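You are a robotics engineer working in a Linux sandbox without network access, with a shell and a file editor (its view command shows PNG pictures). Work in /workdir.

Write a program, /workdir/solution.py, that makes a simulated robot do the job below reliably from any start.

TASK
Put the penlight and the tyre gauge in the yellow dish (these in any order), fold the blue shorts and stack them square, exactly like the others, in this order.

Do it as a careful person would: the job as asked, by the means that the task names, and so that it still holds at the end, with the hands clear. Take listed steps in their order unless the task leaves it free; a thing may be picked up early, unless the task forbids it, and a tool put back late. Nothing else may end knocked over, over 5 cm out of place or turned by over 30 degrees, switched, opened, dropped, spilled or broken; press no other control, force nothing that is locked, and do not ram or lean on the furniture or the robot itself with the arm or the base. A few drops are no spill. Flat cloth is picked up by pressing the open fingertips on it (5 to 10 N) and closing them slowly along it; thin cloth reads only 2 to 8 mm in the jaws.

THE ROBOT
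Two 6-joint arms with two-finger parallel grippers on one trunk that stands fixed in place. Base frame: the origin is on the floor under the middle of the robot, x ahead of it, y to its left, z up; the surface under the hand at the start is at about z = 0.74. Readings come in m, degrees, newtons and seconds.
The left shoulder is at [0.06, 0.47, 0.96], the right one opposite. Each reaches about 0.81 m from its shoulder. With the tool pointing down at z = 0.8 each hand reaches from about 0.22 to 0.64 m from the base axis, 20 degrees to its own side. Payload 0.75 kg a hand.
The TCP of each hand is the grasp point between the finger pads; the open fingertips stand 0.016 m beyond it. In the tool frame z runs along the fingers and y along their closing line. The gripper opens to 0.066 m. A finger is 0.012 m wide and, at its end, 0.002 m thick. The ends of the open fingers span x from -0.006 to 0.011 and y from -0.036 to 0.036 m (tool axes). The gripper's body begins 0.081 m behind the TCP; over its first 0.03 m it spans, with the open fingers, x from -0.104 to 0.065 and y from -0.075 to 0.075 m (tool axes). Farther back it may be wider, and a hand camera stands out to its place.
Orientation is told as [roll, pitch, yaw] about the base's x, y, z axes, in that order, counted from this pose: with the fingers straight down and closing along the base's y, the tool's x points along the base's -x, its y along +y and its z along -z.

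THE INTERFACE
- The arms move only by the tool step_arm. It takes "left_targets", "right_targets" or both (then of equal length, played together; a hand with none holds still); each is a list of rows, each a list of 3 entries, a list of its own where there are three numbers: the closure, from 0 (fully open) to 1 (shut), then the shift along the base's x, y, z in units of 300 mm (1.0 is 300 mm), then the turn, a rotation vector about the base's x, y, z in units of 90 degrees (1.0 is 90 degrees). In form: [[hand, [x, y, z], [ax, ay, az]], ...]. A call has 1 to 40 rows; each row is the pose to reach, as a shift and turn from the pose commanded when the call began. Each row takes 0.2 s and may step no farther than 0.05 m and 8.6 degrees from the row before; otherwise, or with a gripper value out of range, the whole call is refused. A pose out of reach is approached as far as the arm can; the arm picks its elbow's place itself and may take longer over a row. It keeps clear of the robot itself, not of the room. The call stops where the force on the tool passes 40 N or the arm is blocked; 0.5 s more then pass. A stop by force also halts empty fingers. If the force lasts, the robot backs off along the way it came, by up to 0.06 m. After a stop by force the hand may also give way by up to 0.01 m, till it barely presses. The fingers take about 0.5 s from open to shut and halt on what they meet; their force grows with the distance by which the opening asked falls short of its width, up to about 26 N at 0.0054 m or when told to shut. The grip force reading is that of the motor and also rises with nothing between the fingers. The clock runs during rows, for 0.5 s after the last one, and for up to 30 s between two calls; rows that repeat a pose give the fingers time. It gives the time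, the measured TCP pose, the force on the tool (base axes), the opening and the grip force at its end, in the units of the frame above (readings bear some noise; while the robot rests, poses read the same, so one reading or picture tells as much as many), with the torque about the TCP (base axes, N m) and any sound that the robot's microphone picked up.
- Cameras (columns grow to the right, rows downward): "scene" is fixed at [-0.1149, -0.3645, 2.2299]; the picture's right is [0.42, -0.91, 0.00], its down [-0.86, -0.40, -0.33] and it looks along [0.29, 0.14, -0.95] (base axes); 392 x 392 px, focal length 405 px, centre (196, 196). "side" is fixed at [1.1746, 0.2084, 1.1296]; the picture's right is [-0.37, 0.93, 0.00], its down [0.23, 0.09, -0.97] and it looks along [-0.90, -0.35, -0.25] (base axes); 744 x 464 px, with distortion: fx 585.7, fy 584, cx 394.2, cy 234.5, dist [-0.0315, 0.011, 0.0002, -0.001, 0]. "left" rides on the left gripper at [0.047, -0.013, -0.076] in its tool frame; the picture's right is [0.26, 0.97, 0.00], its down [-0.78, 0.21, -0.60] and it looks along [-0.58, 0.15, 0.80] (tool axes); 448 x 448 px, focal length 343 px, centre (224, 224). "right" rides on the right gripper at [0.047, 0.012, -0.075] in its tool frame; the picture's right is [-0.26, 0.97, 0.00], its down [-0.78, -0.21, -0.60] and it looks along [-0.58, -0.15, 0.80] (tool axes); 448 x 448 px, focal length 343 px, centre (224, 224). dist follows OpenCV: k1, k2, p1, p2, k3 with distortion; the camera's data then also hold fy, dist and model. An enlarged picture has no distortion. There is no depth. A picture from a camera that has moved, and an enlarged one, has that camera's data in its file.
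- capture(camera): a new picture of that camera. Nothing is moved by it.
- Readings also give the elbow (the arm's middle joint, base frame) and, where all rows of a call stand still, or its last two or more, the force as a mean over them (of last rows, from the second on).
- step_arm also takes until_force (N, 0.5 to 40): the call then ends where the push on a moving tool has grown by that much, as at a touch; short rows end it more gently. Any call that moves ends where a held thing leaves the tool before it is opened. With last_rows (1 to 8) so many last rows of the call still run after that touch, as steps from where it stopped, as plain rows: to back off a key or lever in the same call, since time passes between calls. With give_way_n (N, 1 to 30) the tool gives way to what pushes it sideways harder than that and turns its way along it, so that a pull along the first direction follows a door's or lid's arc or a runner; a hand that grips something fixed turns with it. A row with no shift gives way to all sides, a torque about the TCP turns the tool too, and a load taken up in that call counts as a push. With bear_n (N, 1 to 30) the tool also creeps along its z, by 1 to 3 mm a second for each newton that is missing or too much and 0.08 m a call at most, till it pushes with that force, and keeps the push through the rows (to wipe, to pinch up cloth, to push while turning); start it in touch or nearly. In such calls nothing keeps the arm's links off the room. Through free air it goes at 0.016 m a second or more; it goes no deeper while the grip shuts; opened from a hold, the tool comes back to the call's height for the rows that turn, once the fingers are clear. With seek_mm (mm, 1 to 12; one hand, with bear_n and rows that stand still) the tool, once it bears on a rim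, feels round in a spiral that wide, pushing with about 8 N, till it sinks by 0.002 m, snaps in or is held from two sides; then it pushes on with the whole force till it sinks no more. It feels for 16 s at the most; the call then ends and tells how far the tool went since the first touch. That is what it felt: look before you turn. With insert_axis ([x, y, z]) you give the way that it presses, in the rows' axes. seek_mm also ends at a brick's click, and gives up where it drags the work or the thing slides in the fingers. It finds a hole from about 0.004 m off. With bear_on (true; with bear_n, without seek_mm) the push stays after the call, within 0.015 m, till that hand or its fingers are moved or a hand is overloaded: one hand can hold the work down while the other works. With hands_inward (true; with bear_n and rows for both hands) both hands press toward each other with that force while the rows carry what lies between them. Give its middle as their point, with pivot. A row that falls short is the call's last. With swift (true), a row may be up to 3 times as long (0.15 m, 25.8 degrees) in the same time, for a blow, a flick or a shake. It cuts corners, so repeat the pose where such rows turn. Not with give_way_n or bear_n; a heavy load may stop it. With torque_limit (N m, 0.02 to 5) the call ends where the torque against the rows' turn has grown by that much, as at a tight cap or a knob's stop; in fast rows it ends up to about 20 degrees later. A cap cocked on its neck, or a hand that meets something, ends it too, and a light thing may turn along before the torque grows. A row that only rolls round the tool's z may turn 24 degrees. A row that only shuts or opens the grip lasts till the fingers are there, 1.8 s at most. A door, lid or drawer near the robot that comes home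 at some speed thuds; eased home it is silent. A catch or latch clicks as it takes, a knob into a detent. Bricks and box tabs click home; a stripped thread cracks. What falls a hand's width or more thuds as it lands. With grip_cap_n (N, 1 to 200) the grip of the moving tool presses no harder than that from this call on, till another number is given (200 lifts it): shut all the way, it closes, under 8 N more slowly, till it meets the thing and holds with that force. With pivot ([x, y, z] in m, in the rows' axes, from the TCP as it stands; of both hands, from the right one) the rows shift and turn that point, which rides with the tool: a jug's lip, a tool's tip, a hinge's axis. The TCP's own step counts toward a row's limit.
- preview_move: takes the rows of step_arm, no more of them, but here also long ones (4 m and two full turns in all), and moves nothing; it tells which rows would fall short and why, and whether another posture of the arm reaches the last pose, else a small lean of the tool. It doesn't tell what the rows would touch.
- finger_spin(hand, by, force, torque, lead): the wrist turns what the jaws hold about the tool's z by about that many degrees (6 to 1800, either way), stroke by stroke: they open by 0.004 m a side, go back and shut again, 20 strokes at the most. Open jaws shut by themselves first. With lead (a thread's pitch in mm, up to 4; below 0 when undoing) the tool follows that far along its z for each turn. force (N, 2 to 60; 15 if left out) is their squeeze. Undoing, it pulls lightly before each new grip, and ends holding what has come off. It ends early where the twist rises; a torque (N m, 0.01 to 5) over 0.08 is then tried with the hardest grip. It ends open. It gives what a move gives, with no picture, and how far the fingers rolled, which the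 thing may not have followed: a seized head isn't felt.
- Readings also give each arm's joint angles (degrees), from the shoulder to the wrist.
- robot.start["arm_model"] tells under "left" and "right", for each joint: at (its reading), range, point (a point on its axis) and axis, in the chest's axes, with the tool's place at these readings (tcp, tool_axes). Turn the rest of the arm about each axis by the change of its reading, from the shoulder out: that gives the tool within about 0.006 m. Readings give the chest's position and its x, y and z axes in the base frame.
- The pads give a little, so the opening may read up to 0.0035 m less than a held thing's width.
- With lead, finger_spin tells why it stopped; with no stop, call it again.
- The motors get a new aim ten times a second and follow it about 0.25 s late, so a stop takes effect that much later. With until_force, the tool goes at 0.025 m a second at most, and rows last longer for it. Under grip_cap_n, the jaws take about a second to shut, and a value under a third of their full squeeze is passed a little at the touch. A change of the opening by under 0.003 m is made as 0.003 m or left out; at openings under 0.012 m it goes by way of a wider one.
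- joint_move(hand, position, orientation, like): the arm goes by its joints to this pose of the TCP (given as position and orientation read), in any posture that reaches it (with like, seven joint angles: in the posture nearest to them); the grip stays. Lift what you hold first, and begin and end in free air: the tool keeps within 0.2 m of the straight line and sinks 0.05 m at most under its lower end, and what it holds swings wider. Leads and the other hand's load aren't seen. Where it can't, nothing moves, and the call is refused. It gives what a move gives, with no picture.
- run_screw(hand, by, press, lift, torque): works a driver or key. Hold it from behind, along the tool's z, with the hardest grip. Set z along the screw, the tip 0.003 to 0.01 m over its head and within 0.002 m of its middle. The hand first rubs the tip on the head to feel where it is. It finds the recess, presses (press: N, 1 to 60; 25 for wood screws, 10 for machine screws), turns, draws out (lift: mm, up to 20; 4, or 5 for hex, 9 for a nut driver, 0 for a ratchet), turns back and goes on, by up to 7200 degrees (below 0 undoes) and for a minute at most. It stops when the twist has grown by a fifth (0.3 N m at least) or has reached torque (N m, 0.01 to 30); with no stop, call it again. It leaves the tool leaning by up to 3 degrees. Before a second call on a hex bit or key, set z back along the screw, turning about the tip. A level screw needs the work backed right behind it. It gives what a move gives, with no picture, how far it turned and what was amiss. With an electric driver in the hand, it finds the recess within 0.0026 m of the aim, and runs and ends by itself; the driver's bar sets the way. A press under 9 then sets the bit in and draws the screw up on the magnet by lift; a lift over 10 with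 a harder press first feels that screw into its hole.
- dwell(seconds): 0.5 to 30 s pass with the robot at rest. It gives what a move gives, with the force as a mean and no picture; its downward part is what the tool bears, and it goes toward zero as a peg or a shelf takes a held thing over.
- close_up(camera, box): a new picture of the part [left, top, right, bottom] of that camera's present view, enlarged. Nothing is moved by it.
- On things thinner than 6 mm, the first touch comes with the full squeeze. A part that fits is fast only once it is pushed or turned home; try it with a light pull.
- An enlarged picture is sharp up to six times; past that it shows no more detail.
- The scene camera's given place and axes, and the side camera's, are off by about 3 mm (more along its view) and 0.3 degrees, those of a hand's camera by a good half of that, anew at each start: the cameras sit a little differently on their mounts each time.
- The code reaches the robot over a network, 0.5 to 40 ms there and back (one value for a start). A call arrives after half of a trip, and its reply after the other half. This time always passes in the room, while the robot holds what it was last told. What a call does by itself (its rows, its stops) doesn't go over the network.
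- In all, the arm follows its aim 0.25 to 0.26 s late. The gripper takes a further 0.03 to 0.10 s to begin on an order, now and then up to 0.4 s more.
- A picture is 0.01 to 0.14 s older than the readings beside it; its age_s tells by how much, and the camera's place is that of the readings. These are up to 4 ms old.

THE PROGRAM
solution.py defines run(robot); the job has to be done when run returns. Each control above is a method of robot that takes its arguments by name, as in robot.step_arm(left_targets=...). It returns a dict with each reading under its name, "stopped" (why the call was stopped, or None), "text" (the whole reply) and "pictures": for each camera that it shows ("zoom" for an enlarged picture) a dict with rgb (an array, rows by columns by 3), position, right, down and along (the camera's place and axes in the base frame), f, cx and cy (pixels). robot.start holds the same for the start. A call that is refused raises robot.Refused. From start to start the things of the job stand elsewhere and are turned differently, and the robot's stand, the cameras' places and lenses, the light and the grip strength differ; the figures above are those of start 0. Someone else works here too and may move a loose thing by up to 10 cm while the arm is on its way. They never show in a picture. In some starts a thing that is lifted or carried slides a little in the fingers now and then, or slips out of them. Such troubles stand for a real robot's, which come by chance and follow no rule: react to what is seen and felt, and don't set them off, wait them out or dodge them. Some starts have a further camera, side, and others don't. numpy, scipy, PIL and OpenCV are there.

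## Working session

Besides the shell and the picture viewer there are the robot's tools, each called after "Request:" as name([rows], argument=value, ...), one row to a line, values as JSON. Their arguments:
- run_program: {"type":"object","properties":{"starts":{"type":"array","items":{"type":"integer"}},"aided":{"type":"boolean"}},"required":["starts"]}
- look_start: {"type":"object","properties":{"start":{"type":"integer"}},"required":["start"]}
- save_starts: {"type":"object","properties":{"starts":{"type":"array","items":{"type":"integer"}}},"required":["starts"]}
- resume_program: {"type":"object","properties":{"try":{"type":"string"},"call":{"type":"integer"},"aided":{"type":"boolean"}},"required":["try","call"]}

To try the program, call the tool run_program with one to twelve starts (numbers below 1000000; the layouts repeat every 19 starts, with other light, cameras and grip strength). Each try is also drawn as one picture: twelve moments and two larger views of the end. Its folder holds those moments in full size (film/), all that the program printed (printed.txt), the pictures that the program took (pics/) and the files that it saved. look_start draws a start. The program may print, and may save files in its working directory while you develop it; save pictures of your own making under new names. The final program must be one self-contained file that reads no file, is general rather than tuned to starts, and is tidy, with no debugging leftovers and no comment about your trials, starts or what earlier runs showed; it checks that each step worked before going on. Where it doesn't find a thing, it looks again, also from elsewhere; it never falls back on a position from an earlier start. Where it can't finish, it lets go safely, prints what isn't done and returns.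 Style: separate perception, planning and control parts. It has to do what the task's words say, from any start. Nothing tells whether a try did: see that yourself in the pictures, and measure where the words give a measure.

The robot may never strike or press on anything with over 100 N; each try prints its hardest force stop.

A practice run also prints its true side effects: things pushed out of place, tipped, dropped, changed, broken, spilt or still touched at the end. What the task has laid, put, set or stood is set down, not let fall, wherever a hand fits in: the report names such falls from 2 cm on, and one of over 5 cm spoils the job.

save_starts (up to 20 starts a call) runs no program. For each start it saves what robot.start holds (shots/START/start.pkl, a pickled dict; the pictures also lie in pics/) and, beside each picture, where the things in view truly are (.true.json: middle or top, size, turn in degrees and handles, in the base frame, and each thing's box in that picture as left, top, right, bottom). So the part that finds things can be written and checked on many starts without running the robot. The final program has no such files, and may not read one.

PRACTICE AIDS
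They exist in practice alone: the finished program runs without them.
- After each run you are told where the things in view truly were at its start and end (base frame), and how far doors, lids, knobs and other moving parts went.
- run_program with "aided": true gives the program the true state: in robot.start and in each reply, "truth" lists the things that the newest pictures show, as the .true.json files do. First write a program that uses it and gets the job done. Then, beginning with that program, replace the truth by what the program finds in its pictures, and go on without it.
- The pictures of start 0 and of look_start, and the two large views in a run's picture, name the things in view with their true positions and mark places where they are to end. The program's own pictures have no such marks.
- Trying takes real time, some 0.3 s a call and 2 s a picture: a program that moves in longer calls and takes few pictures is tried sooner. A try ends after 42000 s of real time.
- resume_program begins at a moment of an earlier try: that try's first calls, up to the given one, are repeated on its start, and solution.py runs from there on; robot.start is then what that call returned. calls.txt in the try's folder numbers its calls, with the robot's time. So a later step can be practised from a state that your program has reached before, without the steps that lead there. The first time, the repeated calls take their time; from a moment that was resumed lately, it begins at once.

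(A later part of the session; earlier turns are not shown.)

View /workdir/view/a.png

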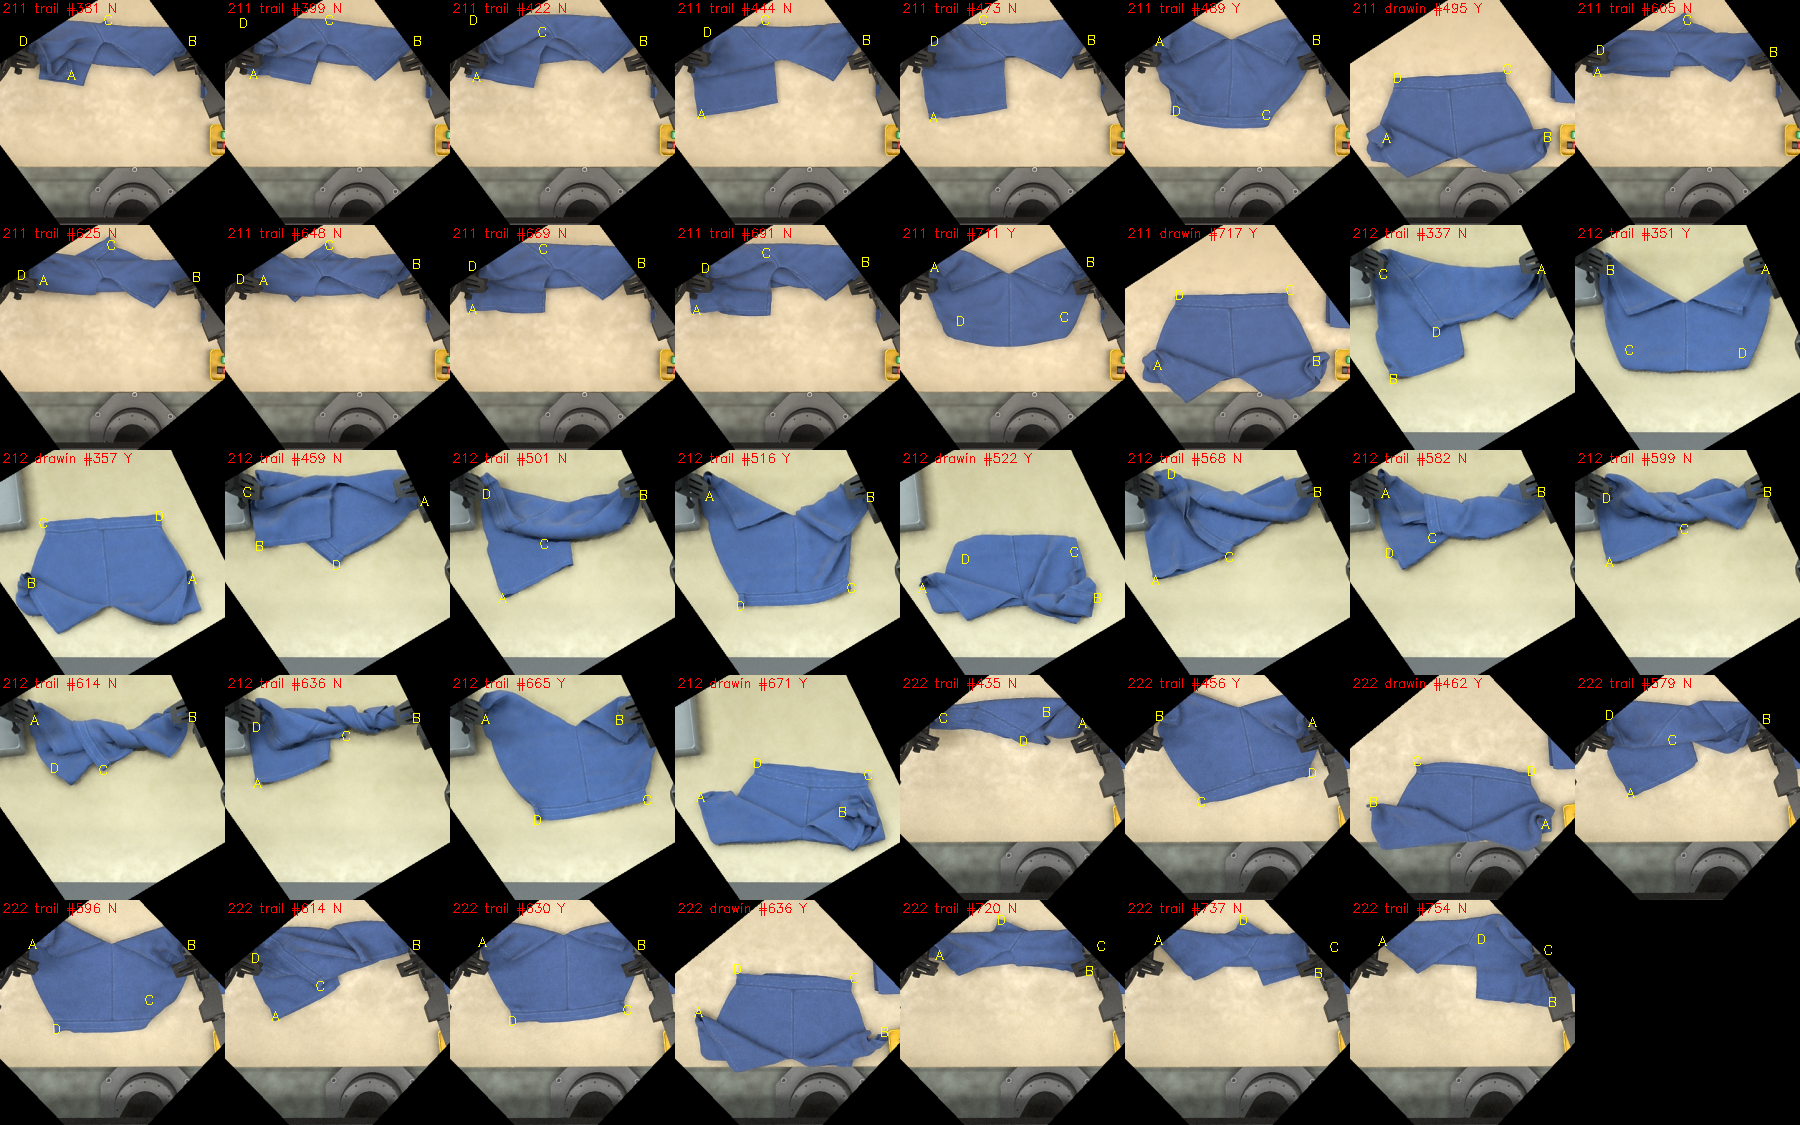

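```bash
cd /workdir && wc -l src/* && cat src/a_geometry* src/a_plans*
```

```text
   322 src/a_geometry.py
   295 src/a_plans.py
   236 src/b_perception.py
   131 src/b_qcloth.py
   373 src/c_control.py
   256 src/d_things.py
   451 src/d_tshorts.py
   136 src/e_job.py
  2200 total
"""Puts the penlight and the tyre gauge in the dish, then folds the shorts onto their pile."""
import itertools
import re
from collections import namedtuple

import cv2
import numpy as np
from scipy import ndimage, optimize
from scipy.spatial.transform import Rotation

# ----------------------------------------------------------------------------
# Geometry
# ----------------------------------------------------------------------------

TABLE = 0.74
HANDS = ("left", "right")
SIDE = {"left": 1.0, "right": -1.0}
OTHER = {"left": "right", "right": "left"}
SHOULDER = {"left": np.array([0.06, 0.47, 0.96]), "right": np.array([0.06, -0.47, 0.96])}
UPPER_ARM, FOREARM, WRIST = 0.306, 0.300, 0.200
FINGERTIP = 0.016
FULL_OPENING = 0.066
DOWN = np.diag([-1.0, 1.0, -1.0])
UP = np.array([0.0, 0.0, 1.0])

# Folded shorts, from the corner where both folds meet; the waistband lies ahead and the legs' ends to the right.
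FOLDED = np.array([(0, 0), (0.272, 0), (0.272, -0.19), (0.198, -0.21), (0.198, -0.30), (0.04, -0.285), (0, -0.267)])
PILE_MIDDLE = np.array([0.14, -0.142])
PILE_TOP = TABLE + 0.032
LENGTH = 0.455
# Shorts halved lengthwise, from the waist end of the fold.
HALVED = np.array([(0, 0), (0.465, 0), (0.47, 0.275), (0.36, 0.28), (0.16, 0.245), (0.05, 0.19), (0, 0.185)])


class Setback(Exception):
    """A step could not be done as planned."""


def unit(vector):
    vector = np.asarray(vector, float)
    return vector / max(np.linalg.norm(vector), 1e-9)


def heading(vector):
    return float(np.degrees(np.arctan2(vector[1], vector[0])))


def direction(angle):
    return np.array([np.cos(np.radians(angle)), np.sin(np.radians(angle))])


def left_of(vector):
    return np.array([-vector[1], vector[0]])


def wrapped(angle, period=360.0):
    return (angle + period / 2) % period - period / 2


def distance(a, b):
    return float(np.linalg.norm(np.asarray(a)[:2] - np.asarray(b)[:2]))


def at(point, z):
    return np.array([point[0], point[1], z], float)


def bearing(hand, point):
    """Direction in which the arm points when it reaches for this point."""
    return heading(np.asarray(point)[:2] - SHOULDER[hand][:2])


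class Frame(namedtuple("Frame", "origin angle")):
    """A place and heading on the table; local points are (ahead, to the left)."""

    def world(self, points):
        ahead = direction(self.angle)
        return np.asarray(self.origin) + np.asarray(points, float) @ np.array([ahead, left_of(ahead)])

    def local(self, points):
        ahead = direction(self.angle)
        return (np.asarray(points, float)[..., :2] - self.origin) @ np.array([ahead, left_of(ahead)]).T


Box = namedtuple("Box", "frame length width")


def frame_between(points):
    """The frame midway between a left and a right point, headed across the line that joins them."""
    left, right = (points[hand][:2] for hand in HANDS)
    return Frame((left + right) / 2, heading(left - right) - 90)


def along_outline(corners, spacing=0.006):
    """Points at even spacing round a polygon."""
    return np.vstack([np.linspace(a, b, max(int(distance(a, b) / spacing), 1), endpoint=False)
                      for a, b in zip(corners, np.roll(corners, -1, axis=0))])


def rectangle(length, width):
    return np.array([(-1, -1), (1, -1), (1, 1), (-1, 1)]) * (length / 2, width / 2)


def tool_axes(yaw, tilt=0.0, towards=0.0):
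    """Tool turned by yaw, whose fingers then lean by tilt towards a heading. Takes arrays."""
    yaw, tilt, towards = np.radians(np.broadcast_arrays(yaw, tilt, towards))
    zero = np.zeros_like(yaw, float)
    lean = Rotation.from_rotvec(np.stack([tilt * np.sin(towards), -tilt * np.cos(towards), zero], -1))
    turn = Rotation.from_rotvec(np.stack([zero, zero, yaw], -1))
    return (lean * turn).as_matrix() @ DOWN


def yaw_of(axes):
    """The tool's turn about the vertical, apart from its lean."""
    _, _, z, w = Rotation.from_matrix(axes @ DOWN).as_quat()
    return wrapped(2 * np.degrees(np.arctan2(z, w)))


def tilt_of(axes):
    """How far the tool leans about its closing line."""
    return -np.degrees(np.arcsin(axes[2, 0]))


def hinge_of(axes):
    """The level direction across the closing line."""
    hinge = np.cross(axes[..., 1], UP)
    return hinge / np.linalg.norm(hinge, axis=-1, keepdims=True)


def rolled_about_tips(position, axes, angle):
    """The tool's pose after one fingertip has been raised and the other lowered."""
    rolled = Rotation.from_rotvec(np.radians(angle) * hinge_of(axes)).as_matrix() @ axes
    return position + FINGERTIP * (axes - rolled)[..., 2], rolled


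def angle_between(axes, other):
    trace = np.sum(axes * other, axis=(-1, -2))
    return np.degrees(np.arccos(np.clip((trace - 1) / 2, -1, 1)))


# ----------------------------------------------------------------------------
# Planning: poses that the arms can take
# ----------------------------------------------------------------------------

Goal = namedtuple("Goal", "position axes closure", defaults=(None, None, None))
Posture = namedtuple("Posture", "slack roll elbow wrist")

# Balls (x, y, z, radius in the tool frame) that enclose a gripper.
GRIPPER_BALLS = np.array([
    [0, 0, -0.01, 0.030], [0, 0, -0.05, 0.040], [0, 0.05, -0.095, 0.035], [0, -0.05, -0.095, 0.035],
    [0.04, 0, -0.095, 0.030], [-0.08, 0, -0.11, 0.040], [0, 0, -0.14, 0.050], [0, 0, -0.20, 0.050]])
BODY_CORNERS = np.array([(x, y, -0.081) for x, y in ((-0.104, 0.03), (-0.104, -0.03), (0.065, 0), (0, 0.075), (0, -0.075))])
PLATFORM_EDGE = 0.185


def posture(hand, position, axes):
    """The arm's elbow and wrist at a tool pose, and how many degrees are left to its nearest limit."""
    wrist = np.asarray(position) - WRIST * axes[..., 2]
    offset = wrist - SHOULDER[hand]
    out, up = np.hypot(offset[..., 0], offset[..., 1]), offset[..., 2]
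    stretch = np.hypot(out, up)
    cosine = (UPPER_ARM ** 2 + stretch ** 2 - FOREARM ** 2) / (2 * UPPER_ARM * stretch)
    upper = np.arctan2(out, up) - np.arccos(np.clip(cosine, -1, 1))
    fore = np.arctan2(out - UPPER_ARM * np.sin(upper), up - UPPER_ARM * np.cos(upper))
    radial = offset * [1, 1, 0] / out[..., None]
    across = np.cross(UP, radial)
    along = radial * np.sin(fore)[..., None] + UP * np.cos(fore)[..., None]
    local = np.stack([np.cross(across, along), across, along], -2) @ axes
    bend = np.degrees(np.arccos(np.clip(local[..., 2, 2], -1, 1)))
    twist = np.degrees(np.arctan2(local[..., 1, 2], local[..., 0, 2]))
    roll = np.degrees(np.arctan2(local[..., 2, 1], -local[..., 2, 0]))
    shoulder = np.degrees(upper) - 11.3
    slack = np.min([(0.603 - stretch) / 0.002, 70 - shoulder, 175 - np.degrees(fore) + shoulder,
                    126 - bend, bend - 12, 110 - np.abs(twist), 168 - np.abs(roll)], axis=0)
    elbow = SHOULDER[hand] + UPPER_ARM * (radial * np.sin(upper)[..., None] + UP * np.cos(upper)[..., None])
    return Posture(slack, roll, elbow, wrist)


def arm_balls(hand, position, axes):
    _, _, elbow, wrist = posture(hand, position, axes)
    centres = [position + axes @ ball[:3] for ball in GRIPPER_BALLS]
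    centres += [wrist + share * (elbow - wrist) for share in (0.2, 0.4, 0.6, 0.8)]
    return np.stack(centres, -2), np.append(GRIPPER_BALLS[:, 3], [0.045] * 4)


def clearance(left_position, left_axes, right_position, right_axes):
    """Free space between the arms, for each left orientation (rows) and each right one (columns)."""
    left, radii = arm_balls("left", left_position, left_axes)
    right, _ = arm_balls("right", right_position, right_axes)
    gaps = np.linalg.norm(left[:, None, :, None] - right[None, :, None, :], axis=-1)
    return (gaps - radii[:, None] - radii).min(axis=(2, 3))


SHARES = (0.2, 0.4, 0.6, 0.8)
LEANS = np.array([(0, 0)] + [(tilt, towards) for tilt in range(5, 120, 5) for towards in range(0, 360, 15)], float)


def blend(start, end, share):
    """The pose a share of the way between two others."""
    turn = Rotation.from_matrix(end.axes @ start.axes.T).as_rotvec()
    return Goal(start.position + share * (end.position - start.position),
                Rotation.from_rotvec(share * turn).as_matrix() @ start.axes)


def carry_options(hand, position, yaw, lean=(0.0, 0.0), before=None):
    """Orientations that reach a position in free air, with their costs."""
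    turns = np.repeat([0.0, -15, 15, -35, 35], len(LEANS))
    leans = np.tile(LEANS, (5, 1))
    axes = tool_axes(yaw + turns, leans[:, 0], leans[:, 1])
    wanted = tool_axes(yaw, *lean)
    cost = angle_between(axes, wanted) + 0.5 * np.abs(turns)
    slack = posture(hand, position, axes).slack
    cost += 2.0 * np.clip(7 - slack, 0, None)
    if before is not None:
        cost += 0.25 * angle_between(axes, before.axes)
        on_the_way = [posture(hand, *blend(before, Goal(position, axes), share)[:2]).slack for share in SHARES]
        cost += 1.5 * np.clip(4 - np.min(on_the_way, axis=0), 0, 20)
    usable = (slack > 1) & (lowest_body_height(position, axes) > TABLE + 0.012)
    return axes[usable], cost[usable]


def body_corners(position, axes):
    """Corners of the gripper's body where it begins, behind the fingers."""
    return np.asarray(position)[..., None, :] + BODY_CORNERS @ np.swapaxes(axes, -1, -2)


def lowest_body_height(position, axes):
    return body_corners(position, axes)[..., 2].min(axis=-1)


def pinch_options(hand, point, line, freedom, later_turn=0.0, tilt=0.0, flips=(0.0, 180.0)):
    """Orientations with level fingertips on a point, closing within freedom of a line if they can, with their costs."""
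    turns, flips, tilts = (grid.ravel() for grid in np.meshgrid(
        np.arange(-freedom - 20, freedom + 21, 5.0), flips, np.arange(-48, 49, 4.0)))
    yaws = line - 90 + turns + flips
    axes = tool_axes(yaws, tilts, yaws)
    tcp = np.asarray(point) - FINGERTIP * axes[..., 2]
    slack = np.min([posture(hand, tcp + rise * UP, axes).slack for rise in (-0.035, 0.07)], axis=0)
    cost = np.abs(turns) + 0.5 * np.abs(tilts - tilt) + 0.05 * np.abs(wrapped(yaws - bearing(hand, point)))
    rolled = [posture(hand, *rolled_about_tips(tcp - 0.02 * UP, axes, angle)).slack for angle in (-6, 6)]
    cost += 1.5 * np.clip(8 - slack, 0, None) + np.clip(2 - np.min(rolled, axis=0), 0, None)
    room = body_corners(tcp, axes)[..., 0].min(axis=-1) - PLATFORM_EDGE
    cost += 600 * np.clip(0.008 - room, 0, None) + 100 * (room < 0) + 80 * (np.abs(turns) > freedom)
    usable = (slack > 1) & (lowest_body_height(tcp, axes) > point[2] + 0.012)
    usable &= np.abs(posture(hand, tcp, axes).roll - later_turn) < 165
    return axes[usable], cost[usable]


def path_options(hand, points, way=None):
    """Orientations in which the fingertips can follow a path, with their costs; to push, they point the way."""
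    leans = LEANS[LEANS[:, 0] <= 55]
    axes = tool_axes(np.mean([bearing(hand, point) for point in points]), leans[:, 0], leans[:, 1])
    tools = [point - FINGERTIP * axes[..., 2] for point in points]
    slack = np.min([posture(hand, tool + rise * UP, axes).slack for tool in tools for rise in (-0.02, 0.06)], axis=0)
    room = np.min([body_corners(tool, axes)[..., 0].min(axis=-1) for tool in tools], axis=0) - PLATFORM_EDGE
    body = body_corners(tools[0], axes) - points[0]
    usable = (slack > 1) & (room > 0) & (body[..., 2].min(axis=-1) > 0.012)
    cost = leans[:, 0]
    if way is not None:
        lead = np.degrees(np.arctan2(axes[:, :2, 2] @ way, -axes[:, 2, 2]))
        usable &= (lead > 12) & (body[..., 2].min(axis=-1) > 0.03) & ((body[..., :2] @ way < 0) | (body[..., 2] > 0.075)).all(axis=-1)
        cost = 0.2 * cost + np.clip(30 - lead, 0, None)
    return axes[usable], (cost + 3 * np.clip(8 - slack, 0, None))[usable]


def choose_orientations(positions, options, gap=0.02):
    """The cheapest orientation for each hand, such that the arms keep apart."""
    for hand, (axes, _) in options.items():
        if not len(axes):
            raise Setback(f"the {hand} hand does not reach {np.round(positions[hand], 2)}")
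    for stride in (1, 4, 16):
        best = {hand: np.argsort(cost)[:60 * stride:stride] for hand, (_, cost) in options.items()}
        left, right = (options[hand][0][best[hand]] for hand in HANDS)
        free = clearance(positions["left"], left, positions["right"], right)
        cost = options["left"][1][best["left"]][:, None] + options["right"][1][best["right"]]
        cost = cost + 400 * np.clip(2 * gap - free, 0, None) + np.where(free > gap, 0, np.inf)
        if np.isfinite(cost.min()):
            row, column = np.unravel_index(np.argmin(cost), cost.shape)
            return {"left": left[row], "right": right[column]}
    raise Setback("the hands would meet")


def arc(hand, start, end, bulge=0.0):
    """Points on the way between two others, round the shoulder."""
    radii, bearings = ([measure(point) for point in (start, end)] for measure in (
        lambda point: distance(point, SHOULDER[hand]), lambda point: bearing(hand, point)))
    return [SHOULDER[hand][:2] + (np.interp(share, (0, 1), radii) + bulge * np.sin(np.pi * share))
            * direction(np.interp(share, (0, 1), bearings)) for share in SHARES]


def poses_along(hand, start, goal, points, height):
    """Poses that lead from one pose to another by way of points, at a height at least."""
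    ends = (start, goal)
    bearings = [bearing(hand, pose.position) for pose in ends]
    rolls = [posture(hand, pose.position, pose.axes).roll for pose in ends]
    turn = wrapped(yaw_of(goal.axes) - yaw_of(start.axes))
    turn += 360 * np.round((bearings[1] - bearings[0] - rolls[1] + rolls[0] - turn) / 360)
    poses = []
    for share, point in zip(SHARES, points):
        position = at(point, max(height, np.interp(share, (0, 1), [pose.position[2] for pose in ends])))
        fingers = (1 - share) * start.axes[:, 2] + share * goal.axes[:, 2]
        lean = (np.degrees(np.arctan2(np.linalg.norm(fingers[:2]), -fingers[2])), heading(fingers))
        axes, cost = carry_options(hand, position, yaw_of(start.axes) + share * turn, lean)
        if not len(axes):
            raise Setback(f"the {hand} hand finds no way to {np.round(goal.position, 2)}")
        poses.append(Goal(position, axes[np.argmin(cost)], goal.closure))
    return poses + [goal._replace(position=at(goal.position, max(goal.position[2], height - 0.05))), goal]


def free_ways(starts, goals):
    """Poses for each hand that has a goal, on a way that keeps clear of the other hand."""
    choices = []
    for height, bulge in ((0.16, 0.0), (0.17, -0.08), (0.10, 0.03), (0.08, 0.08)):
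        ways = {hand: poses_along(hand, starts[hand], goal, arc(hand, starts[hand].position, goal.position, bulge),
                                  TABLE + height) for hand, goal in goals.items()}
        waypoints = [dict(zip(ways, poses)) for poses in zip(*ways.values())]
< truncated lines 327-339 >
...(box, point, margin):
    return bool((np.abs(box.frame.local(point)) < np.array([box.length, box.width]) / 2 + margin).all())


def lies_in(thing, dish):
    ends = thing.frame.world([(-thing.length / 2, 0), (thing.length / 2, 0)])
    return all(touches(dish, end, -0.005) for end in ends)


def picking_hand(thing):
    return "right" if distance(thing.frame.origin, SHOULDER["right"]) < 0.595 else "left"


def relay_place(table, tray, neighbour):
    """A free place near the table's edge that both hands reach."""
    places = [np.array([max(table.near + x, 0.275), y]) for x in (0.09, 0.12) for y in np.arange(-0.1, 0.06, 0.02)]

    def cost(place):
        crowding = 0.3 * (touches(tray, place, 0.06) + touches(neighbour, place, 0.06))
        return max(distance(place, SHOULDER["left"]), distance(place, SHOULDER["right"]) + 0.02) + crowding

    return Frame(min(places, key=cost), 90.0)


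def raking(point):
    """The path that rakes a thing out from under the robot's platform."""
    return at(point - (0.03, 0), TABLE + 0.006), at((0.265, point[1]), TABLE + 0.006)


def way_past(tray, start, end):
    """Points on the straight way between two others, drawn towards the robot where the tray stands in it."""
    points = [(start + share * (end - start))[:2] for share in SHARES]
    for point in points:
        while touches(tray, point, 0.05) and point[0] > 0.25:
            point[0] -= 0.01
    return points


def tray_aside(table, tray):
    """The nearest place for the tray that leaves room for the shorts and keeps them in the left hand's reach."""
    rim = Frame(np.zeros(2), tray.frame.angle).world(along_outline(rectangle(tray.length, tray.width), 0.02))
    steps = np.stack(np.meshgrid(np.arange(0, 0.36, 0.01), np.arange(0, 0.36, 0.01)), -1).reshape(-1, 2)
    places = tray.frame.origin + steps
    x, y = np.moveaxis(places[:, None] + rim, -1, 0)
    in_the_way = np.maximum(0.29 - y, np.minimum(0.43 - y, table.front + 0.33 - x)).max(axis=1)
    off_table = y.max(axis=1) - (table.left - 0.01)
    too_far = np.linalg.norm(places - SHOULDER["left"][:2], axis=1) - 0.725
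    cost = np.linalg.norm(steps, axis=1) + np.clip([5 * in_the_way, 20 * off_table, 20 * too_far], 0, None).sum(axis=0)
    return Frame(places[np.argmin(cost)], tray.frame.angle)


def tray_hold(tray, goal):
    """The place on a wall, and the heading across it, by which the tray slides to a goal with the least turning."""
    holds = [((-tray.length / 2, y), 0.0) for y in np.arange(-0.07, 0.071, 0.02)]
    holds += [((x, tray.width / 2), 90.0) for x in np.arange(-0.1, 0.101, 0.02)]
    across = left_of(unit(tray.frame.local(goal.origin)))

    def cost(hold):
        reach = max(distance(frame.world(hold[0]), SHOULDER["left"]) for frame in (tray.frame, goal))
        return abs(across @ hold[0]) + 0.2 * max(reach - 0.58, 0) + 5 * max(reach - 0.66, 0)

    return min(holds, key=cost)


def place_in_dish(dish, neighbour):
    """Where a thing goes in the dish's frame: beside its neighbour, if that lies there."""
    side = np.sign(dish.frame.local(neighbour.frame.origin)[1]) if lies_in(neighbour, dish) else 1.0
    return np.array([0.0, -0.017 * side])


# ----------------------------------------------------------------------------
# Planning: the cloth's way
# ----------------------------------------------------------------------------

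FAR_REACH = 0.71
# How far to the left the shorts' centre line lies while they are spread out.
FOLDING_LINE = 0.085
# The line along which the shorts are trailed by their legs.
TRAIL = Frame(np.array([0.0, 0.02]), 0.0)


def leftmost_reach(x, reach=FAR_REACH):
    """How far to the left the right hand gets at this distance ahead."""
    return SHOULDER["right"][1] + np.sqrt(max(reach ** 2 - (x - SHOULDER["right"][0]) ** 2, 0))


def room_ahead(frame, half_span, reach):
    """How far ahead of a frame both hands get, side by side."""
    rooms = []
    for hand in HANDS:
        behind, aside = frame.local(SHOULDER[hand]) - (0, SIDE[hand] * half_span)
        rooms.append(behind + np.sqrt(max(reach ** 2 - aside ** 2, 0)))
    return min(rooms)


def reaching(hand, position, lean, twist=0.0):
    """A place for one hand, whose fingers lean the way the arm points."""
    return {hand: (position, bearing(hand, position) + twist, (lean, bearing(hand, position)))}


def two_handed(frame, half_span, stations, yaws, ground=TABLE):
    """Places for both hands, side by side, at stations (ahead, height) of a frame."""
    return [{hand: (at(frame.world((ahead, SIDE[hand] * half_span)), ground + height), yaws[hand] + frame.angle)
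             for hand in HANDS} for ahead, height in stations]


def drawing_out(edge, drop):
    """Stations that drag the lower edge of hanging cloth away from the robot, to this distance ahead."""
    start = max(edge - 0.08, 0.245)
    return [(start, drop + 0.07), (start + 0.01, drop - 0.01), (start + 0.12, drop - 0.055), (edge + drop - 0.18, 0.30)]


# Stations that drag the waistband towards the robot till both hands reach it well, and fold the legs back.
DRAWING_IN = [(0.7, 0.53), (0.69, 0.455), (0.58, 0.415), (0.37, 0.32), (0.365, 0.19), (0.43, 0.055)]


def outward_lay(hems, waist, drop):
    """Stations that lay the shorts out between two distances ahead; what does not fit in between is laid in a pleat."""
    pleat = [(waist - 0.22, 0.21)] if waist - hems < drop - 0.045 else []
    return drawing_out(hems, drop) + pleat + [(waist - 0.035, 0.055), (waist, 0.035)]


def cross_fold(widths):
    """How far from the waist the fold runs, and its slant, such that the legs' ends come out as wide as the pile's."""
    slant = np.clip(min((0.311 - width) / (2 * (along - 0.27)) for along, width in widths.items()), 0, 0.09)
    return 0.262 - 0.06 * slant, slant


def inward_lay(drop, start):
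    """Stations that brush the long and then the short edge of hanging cloth over the ground, towards the robot."""
    touch = min(start - 0.115, 0.27)
    return [(start, drop + 0.07), (start - 0.015, drop + 0.015), (start - 0.09, drop - 0.03),
            (touch, 0.2), (touch - 0.085, 0.17), (0.04, 0.06), (0.0, 0.03)]


# An inward lay so short that little slides over the pile's far edge.
PILE_LAY = [(0.34, 0.33), (0.33, 0.265), (0.25, 0.245), (0.225, 0.195), (0.16, 0.168), (0.04, 0.06), (0.0, 0.03)]


# ----------------------------------------------------------------------------
# Planning: the pile's way
# ----------------------------------------------------------------------------

# The pile slides like a body of this radius of gyration when it is pressed on top, and when it is pushed by a side.
DRAG_GYRATION, PUSH_GYRATION = 0.13, 0.11


def pile_offset(frame, goal):
    """How far the pile's outline is from where it should be."""
    return np.linalg.norm(frame.world(FOLDED) - goal.world(FOLDED), axis=1).max()


def lies_near(frame, goal, gap, turn):
    return distance(frame.world(PILE_MIDDLE), goal.world(PILE_MIDDLE)) < gap and abs(frame.angle - goal.angle) < turn


def pile_aside(table, pile, dish):
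    """Where the pile leaves room for the shorts while they are spread out."""
    if pile.world(FOLDED)[:, 1].max() < FOLDING_LINE - 0.32:
        return pile
    behind_dish = dish.frame.origin[0] + dish.width / 2 + 0.035
    return Frame(np.array([max(pile.origin[0], behind_dish), max(FOLDING_LINE - 0.35, table.right + 0.30)]), 0.0)


def stacking_place(table, dish):
    """Where both hands reach over the pile, clear of the dish."""
    best, outline = np.array([max(table.near - 0.015, 0.26), -0.025, 12.0]), along_outline(FOLDED, 0.015)
    changes = sorted(np.ndindex(16, 5, 3), key=lambda change: np.dot(change, (1, 0.8, 1)))
    places = [Frame(np.array([x, y]), angle) for x, y, angle in best + np.array(changes) * (0.01, 0.01, 4)]
    return next((place for place in places if not any(touches(dish, point, 0.015) for point in place.world(outline))), places[0])


def waiting_place(table, stacking, half_span):
    """Where the hands set the folded shorts down while the pile is fetched."""
    return Frame(np.array([max(table.near + 0.05, 0.265), stacking.origin[1] + 0.335 - half_span]), stacking.angle - 7)


def pile_motions(angle, holds, paths, dish, gyration):
    """While points of the pile follow paths: its last headings, how errors of heading grow, and how far it shoves the dish."""
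    holds, paths = holds @ (1, 1j), paths @ (1, 1j)
    arms = holds - PILE_MIDDLE @ (1, 1j)
    angles, growth = [np.radians(angle) + np.zeros(len(holds))], 0.0
    for step in np.diff(paths).T:
        moment = step * np.conj(arms * np.exp(1j * angles[-1])) / (gyration ** 2 + np.abs(arms) ** 2)
        angles.append(angles[-1] + moment.imag)
        growth = growth - moment.real
    angles = np.stack(angles, axis=1)
    rim = dish.frame.world(along_outline(rectangle(dish.length, dish.width), 0.05)) @ (1, 1j)
    local = (rim - paths[..., None]) * np.exp(-1j * angles[..., None]) + holds[:, None, None]
    overlap = np.minimum(local.real + 0.02, 0.175 - np.abs(local.imag + 0.15)).max(axis=-1)
    return np.degrees(angles[:, -1]), np.exp(growth), overlap


def plan_drag(frame, goal, dish):
    """The path for a fingertip on the pile that brings it closest to a goal, past the dish."""
    spots = [(x, y) for x in np.arange(0.035, 0.24, 0.025) for y in -np.arange(0.035, 0.26, 0.025) if x < 0.17 or y > -0.16]
    bends = [(0.5, 0.0)] + [(share, bulge) for share in (0.15, 0.5, 0.85) for bulge in (0.04, 0.08, 0.14)]
    holds = np.repeat(spots, len(bends), axis=0)
    shares, bulges = np.tile(bends, (len(spots), 1)).T[..., None]
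    starts, ends = frame.world(holds), goal.world(holds)
    vias = starts + shares * (ends - starts) + bulges * (1, 0)
    paths = np.concatenate([np.linspace(starts, vias, 10, endpoint=False, axis=1), np.linspace(vias, ends, 11, axis=1)], axis=1)
    angles, growth, overlap = pile_motions(frame.angle, holds, paths, dish, DRAG_GYRATION)
    shove = (overlap.max(axis=1) - overlap[:, [0, -1]].max(axis=1).clip(0, 0.02)).clip(0)
    reach = np.linalg.norm(paths - SHOULDER["right"][:2], axis=-1).max(axis=1)
    cost = np.abs(angles - goal.angle) + 2 * growth + 30 * bulges[:, 0] + 1500 * shove
    cost += 30 * (reach - 0.58).clip(0) + 3000 * (reach - FAR_REACH).clip(0)
    best = np.argmin(cost)
    return [starts[best], vias[best], ends[best]]


# The rectangle that the folded shorts have to fill, in the pile's frame.
STACK = Box(Frame(np.array([0.139, -0.154]), 0.0), 0.278, 0.314)


Push = namedtuple("Push", "hand side hold start way length")
# Places on the pile's sides, each with the heading that leads into the pile.
PUSH_SPOTS = ([(x, 0, -90) for x in np.arange(0.03, 0.24, 0.025)] + [(0, -y, 0) for y in np.arange(0.045, 0.23, 0.025)]
              + [(0.272, -y, 180) for y in (0.045, 0.095, 0.145)] + [(x, -0.29, 90) for x in (0.07, 0.1, 0.13, 0.16)])
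PUSHES = np.array([(*spot, skew, length) for spot in PUSH_SPOTS for skew in (-15, 0, 15)
                   for length in (0.008, 0.018, 0.035, 0.06, 0.1, 0.15)])
PUSH_RUN_UP = 0.035
PUSH_HEIGHT = TABLE + 0.016


def wrist_reach(hand, points, headings):
    """How far from the shoulder the wrist has to be for pushes with the fingers pointing their way."""
    offsets = (points - SHOULDER[hand][:2]) @ (1, 1j)
    leans = headings + wrapped(np.angle(offsets, deg=True) - headings).clip(-65, 65)
    return np.abs(offsets - 0.135 * np.exp(1j * np.radians(leans)))


def turned(points, angles):
    products = points @ (1, 1j) * np.exp(1j * np.radians(angles))
    return np.stack([products.real, products.imag], axis=-1)


def pile_misses(origins, angles, goal):
    """How badly poses of the pile miss a goal; what lies beyond it is hard to draw back."""
    offsets = origins + turned(PILE_MIDDLE, angles) - goal.world(PILE_MIDDLE)
    gaps = np.linalg.norm(offsets, axis=-1)
    return gaps + 3 * (gaps - 0.015).clip(0, 0.04) + offsets[..., 0].clip(0) + 0.002 * np.abs(angles - goal.angle)


def first_push(frame, goal, dish, barred, depth=8, breadth=80):
    """Searches for a series of pushes that takes the pile to a goal past the dish, and gives the first one's number or -1."""
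    origins, angles, costs, firsts = frame.origin[None], np.array([frame.angle]), np.zeros(1), None
    ranking = [(pile_misses(*frame, goal) - 0.003, -1)]
    for _ in range(depth):
        states, moves = (grid.ravel() for grid in np.indices((len(angles), len(PUSHES))))
        holds, (sides, skews, lengths) = PUSHES[moves, :2], PUSHES[moves, 2:].T
        headings = angles[states] + sides + skews
        starts, ways = origins[states] + turned(holds, angles[states]), direction(headings).T
        run_ups, ends = starts - PUSH_RUN_UP * ways, starts + lengths[:, None] * ways
        reach = np.min([np.maximum(wrist_reach(hand, run_ups, headings), wrist_reach(hand, ends, headings)) for hand in HANDS], axis=0)
        angles, _, overlap = pile_motions(angles[states], holds, np.linspace(starts, ends, 5, axis=1), dish, PUSH_GYRATION)
        origins, firsts = ends - turned(holds, angles), moves if firsts is None else firsts[states]
        misses = pile_misses(origins, angles, goal)
        costs = costs[states] + 0.003 + 0.03 * misses + 0.00005 * np.abs(skews) + 0.3 * (reach - 0.57).clip(0)
        costs += 3 * (overlap[:, 1:].max(axis=1) + 0.12 * lengths - overlap[:, 0].clip(0.016)).clip(0)
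        blocked = (np.abs(dish.frame.local(run_ups)) < np.array([dish.length, dish.width]) / 2 + 0.025).all(axis=1)
        blocked |= (reach > 0.585) | (run_ups[:, 0] - 0.03 * ways[:, 0] < PLATFORM_EDGE + 0.06)
        blocked |= origins[:, 0] < min(frame.origin[0], 0.26) - 0.02
        costs += 10 * (blocked | np.isin(firsts, barred))
        order = np.argsort(costs + misses)
        ranking.append(((costs + misses)[order[0]], firsts[order[0]]))
        cells = np.rint(np.column_stack([origins[order] / 0.035, angles[order] / 10])) @ (1, 1e3, 1e6)
        kept = order[np.sort(np.unique(cells, return_index=True)[1])[:breadth]]
        origins, angles, costs, firsts = origins[kept], angles[kept], costs[kept], firsts[kept]
    return min(ranking)[1]


def plan_push(frame, goal, dish):
    """The next push towards a goal that a hand can make, or None if there is none or no need of one."""
    if lies_near(frame, goal, 0.02, 11):
        return None
    barred = []
    for _ in range(25):
        barred.append(first_push(frame, goal, dish, barred))
        if barred[-1] < 0:
            break
        x, y, side, skew, length = PUSHES[barred[-1]]
        start, way = frame.world((x, y)), direction(frame.angle + side + skew)
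        path = [at(start + step * way, PUSH_HEIGHT) for step in (-PUSH_RUN_UP, length)]
        costs = {hand: path_options(hand, path, way)[1].min(initial=np.inf) for hand in HANDS}
        hand = min(costs, key=costs.get)
        if np.isfinite(costs[hand]):
            return Push(hand, side, np.array([x, y]), start, way, length)
    return None
```

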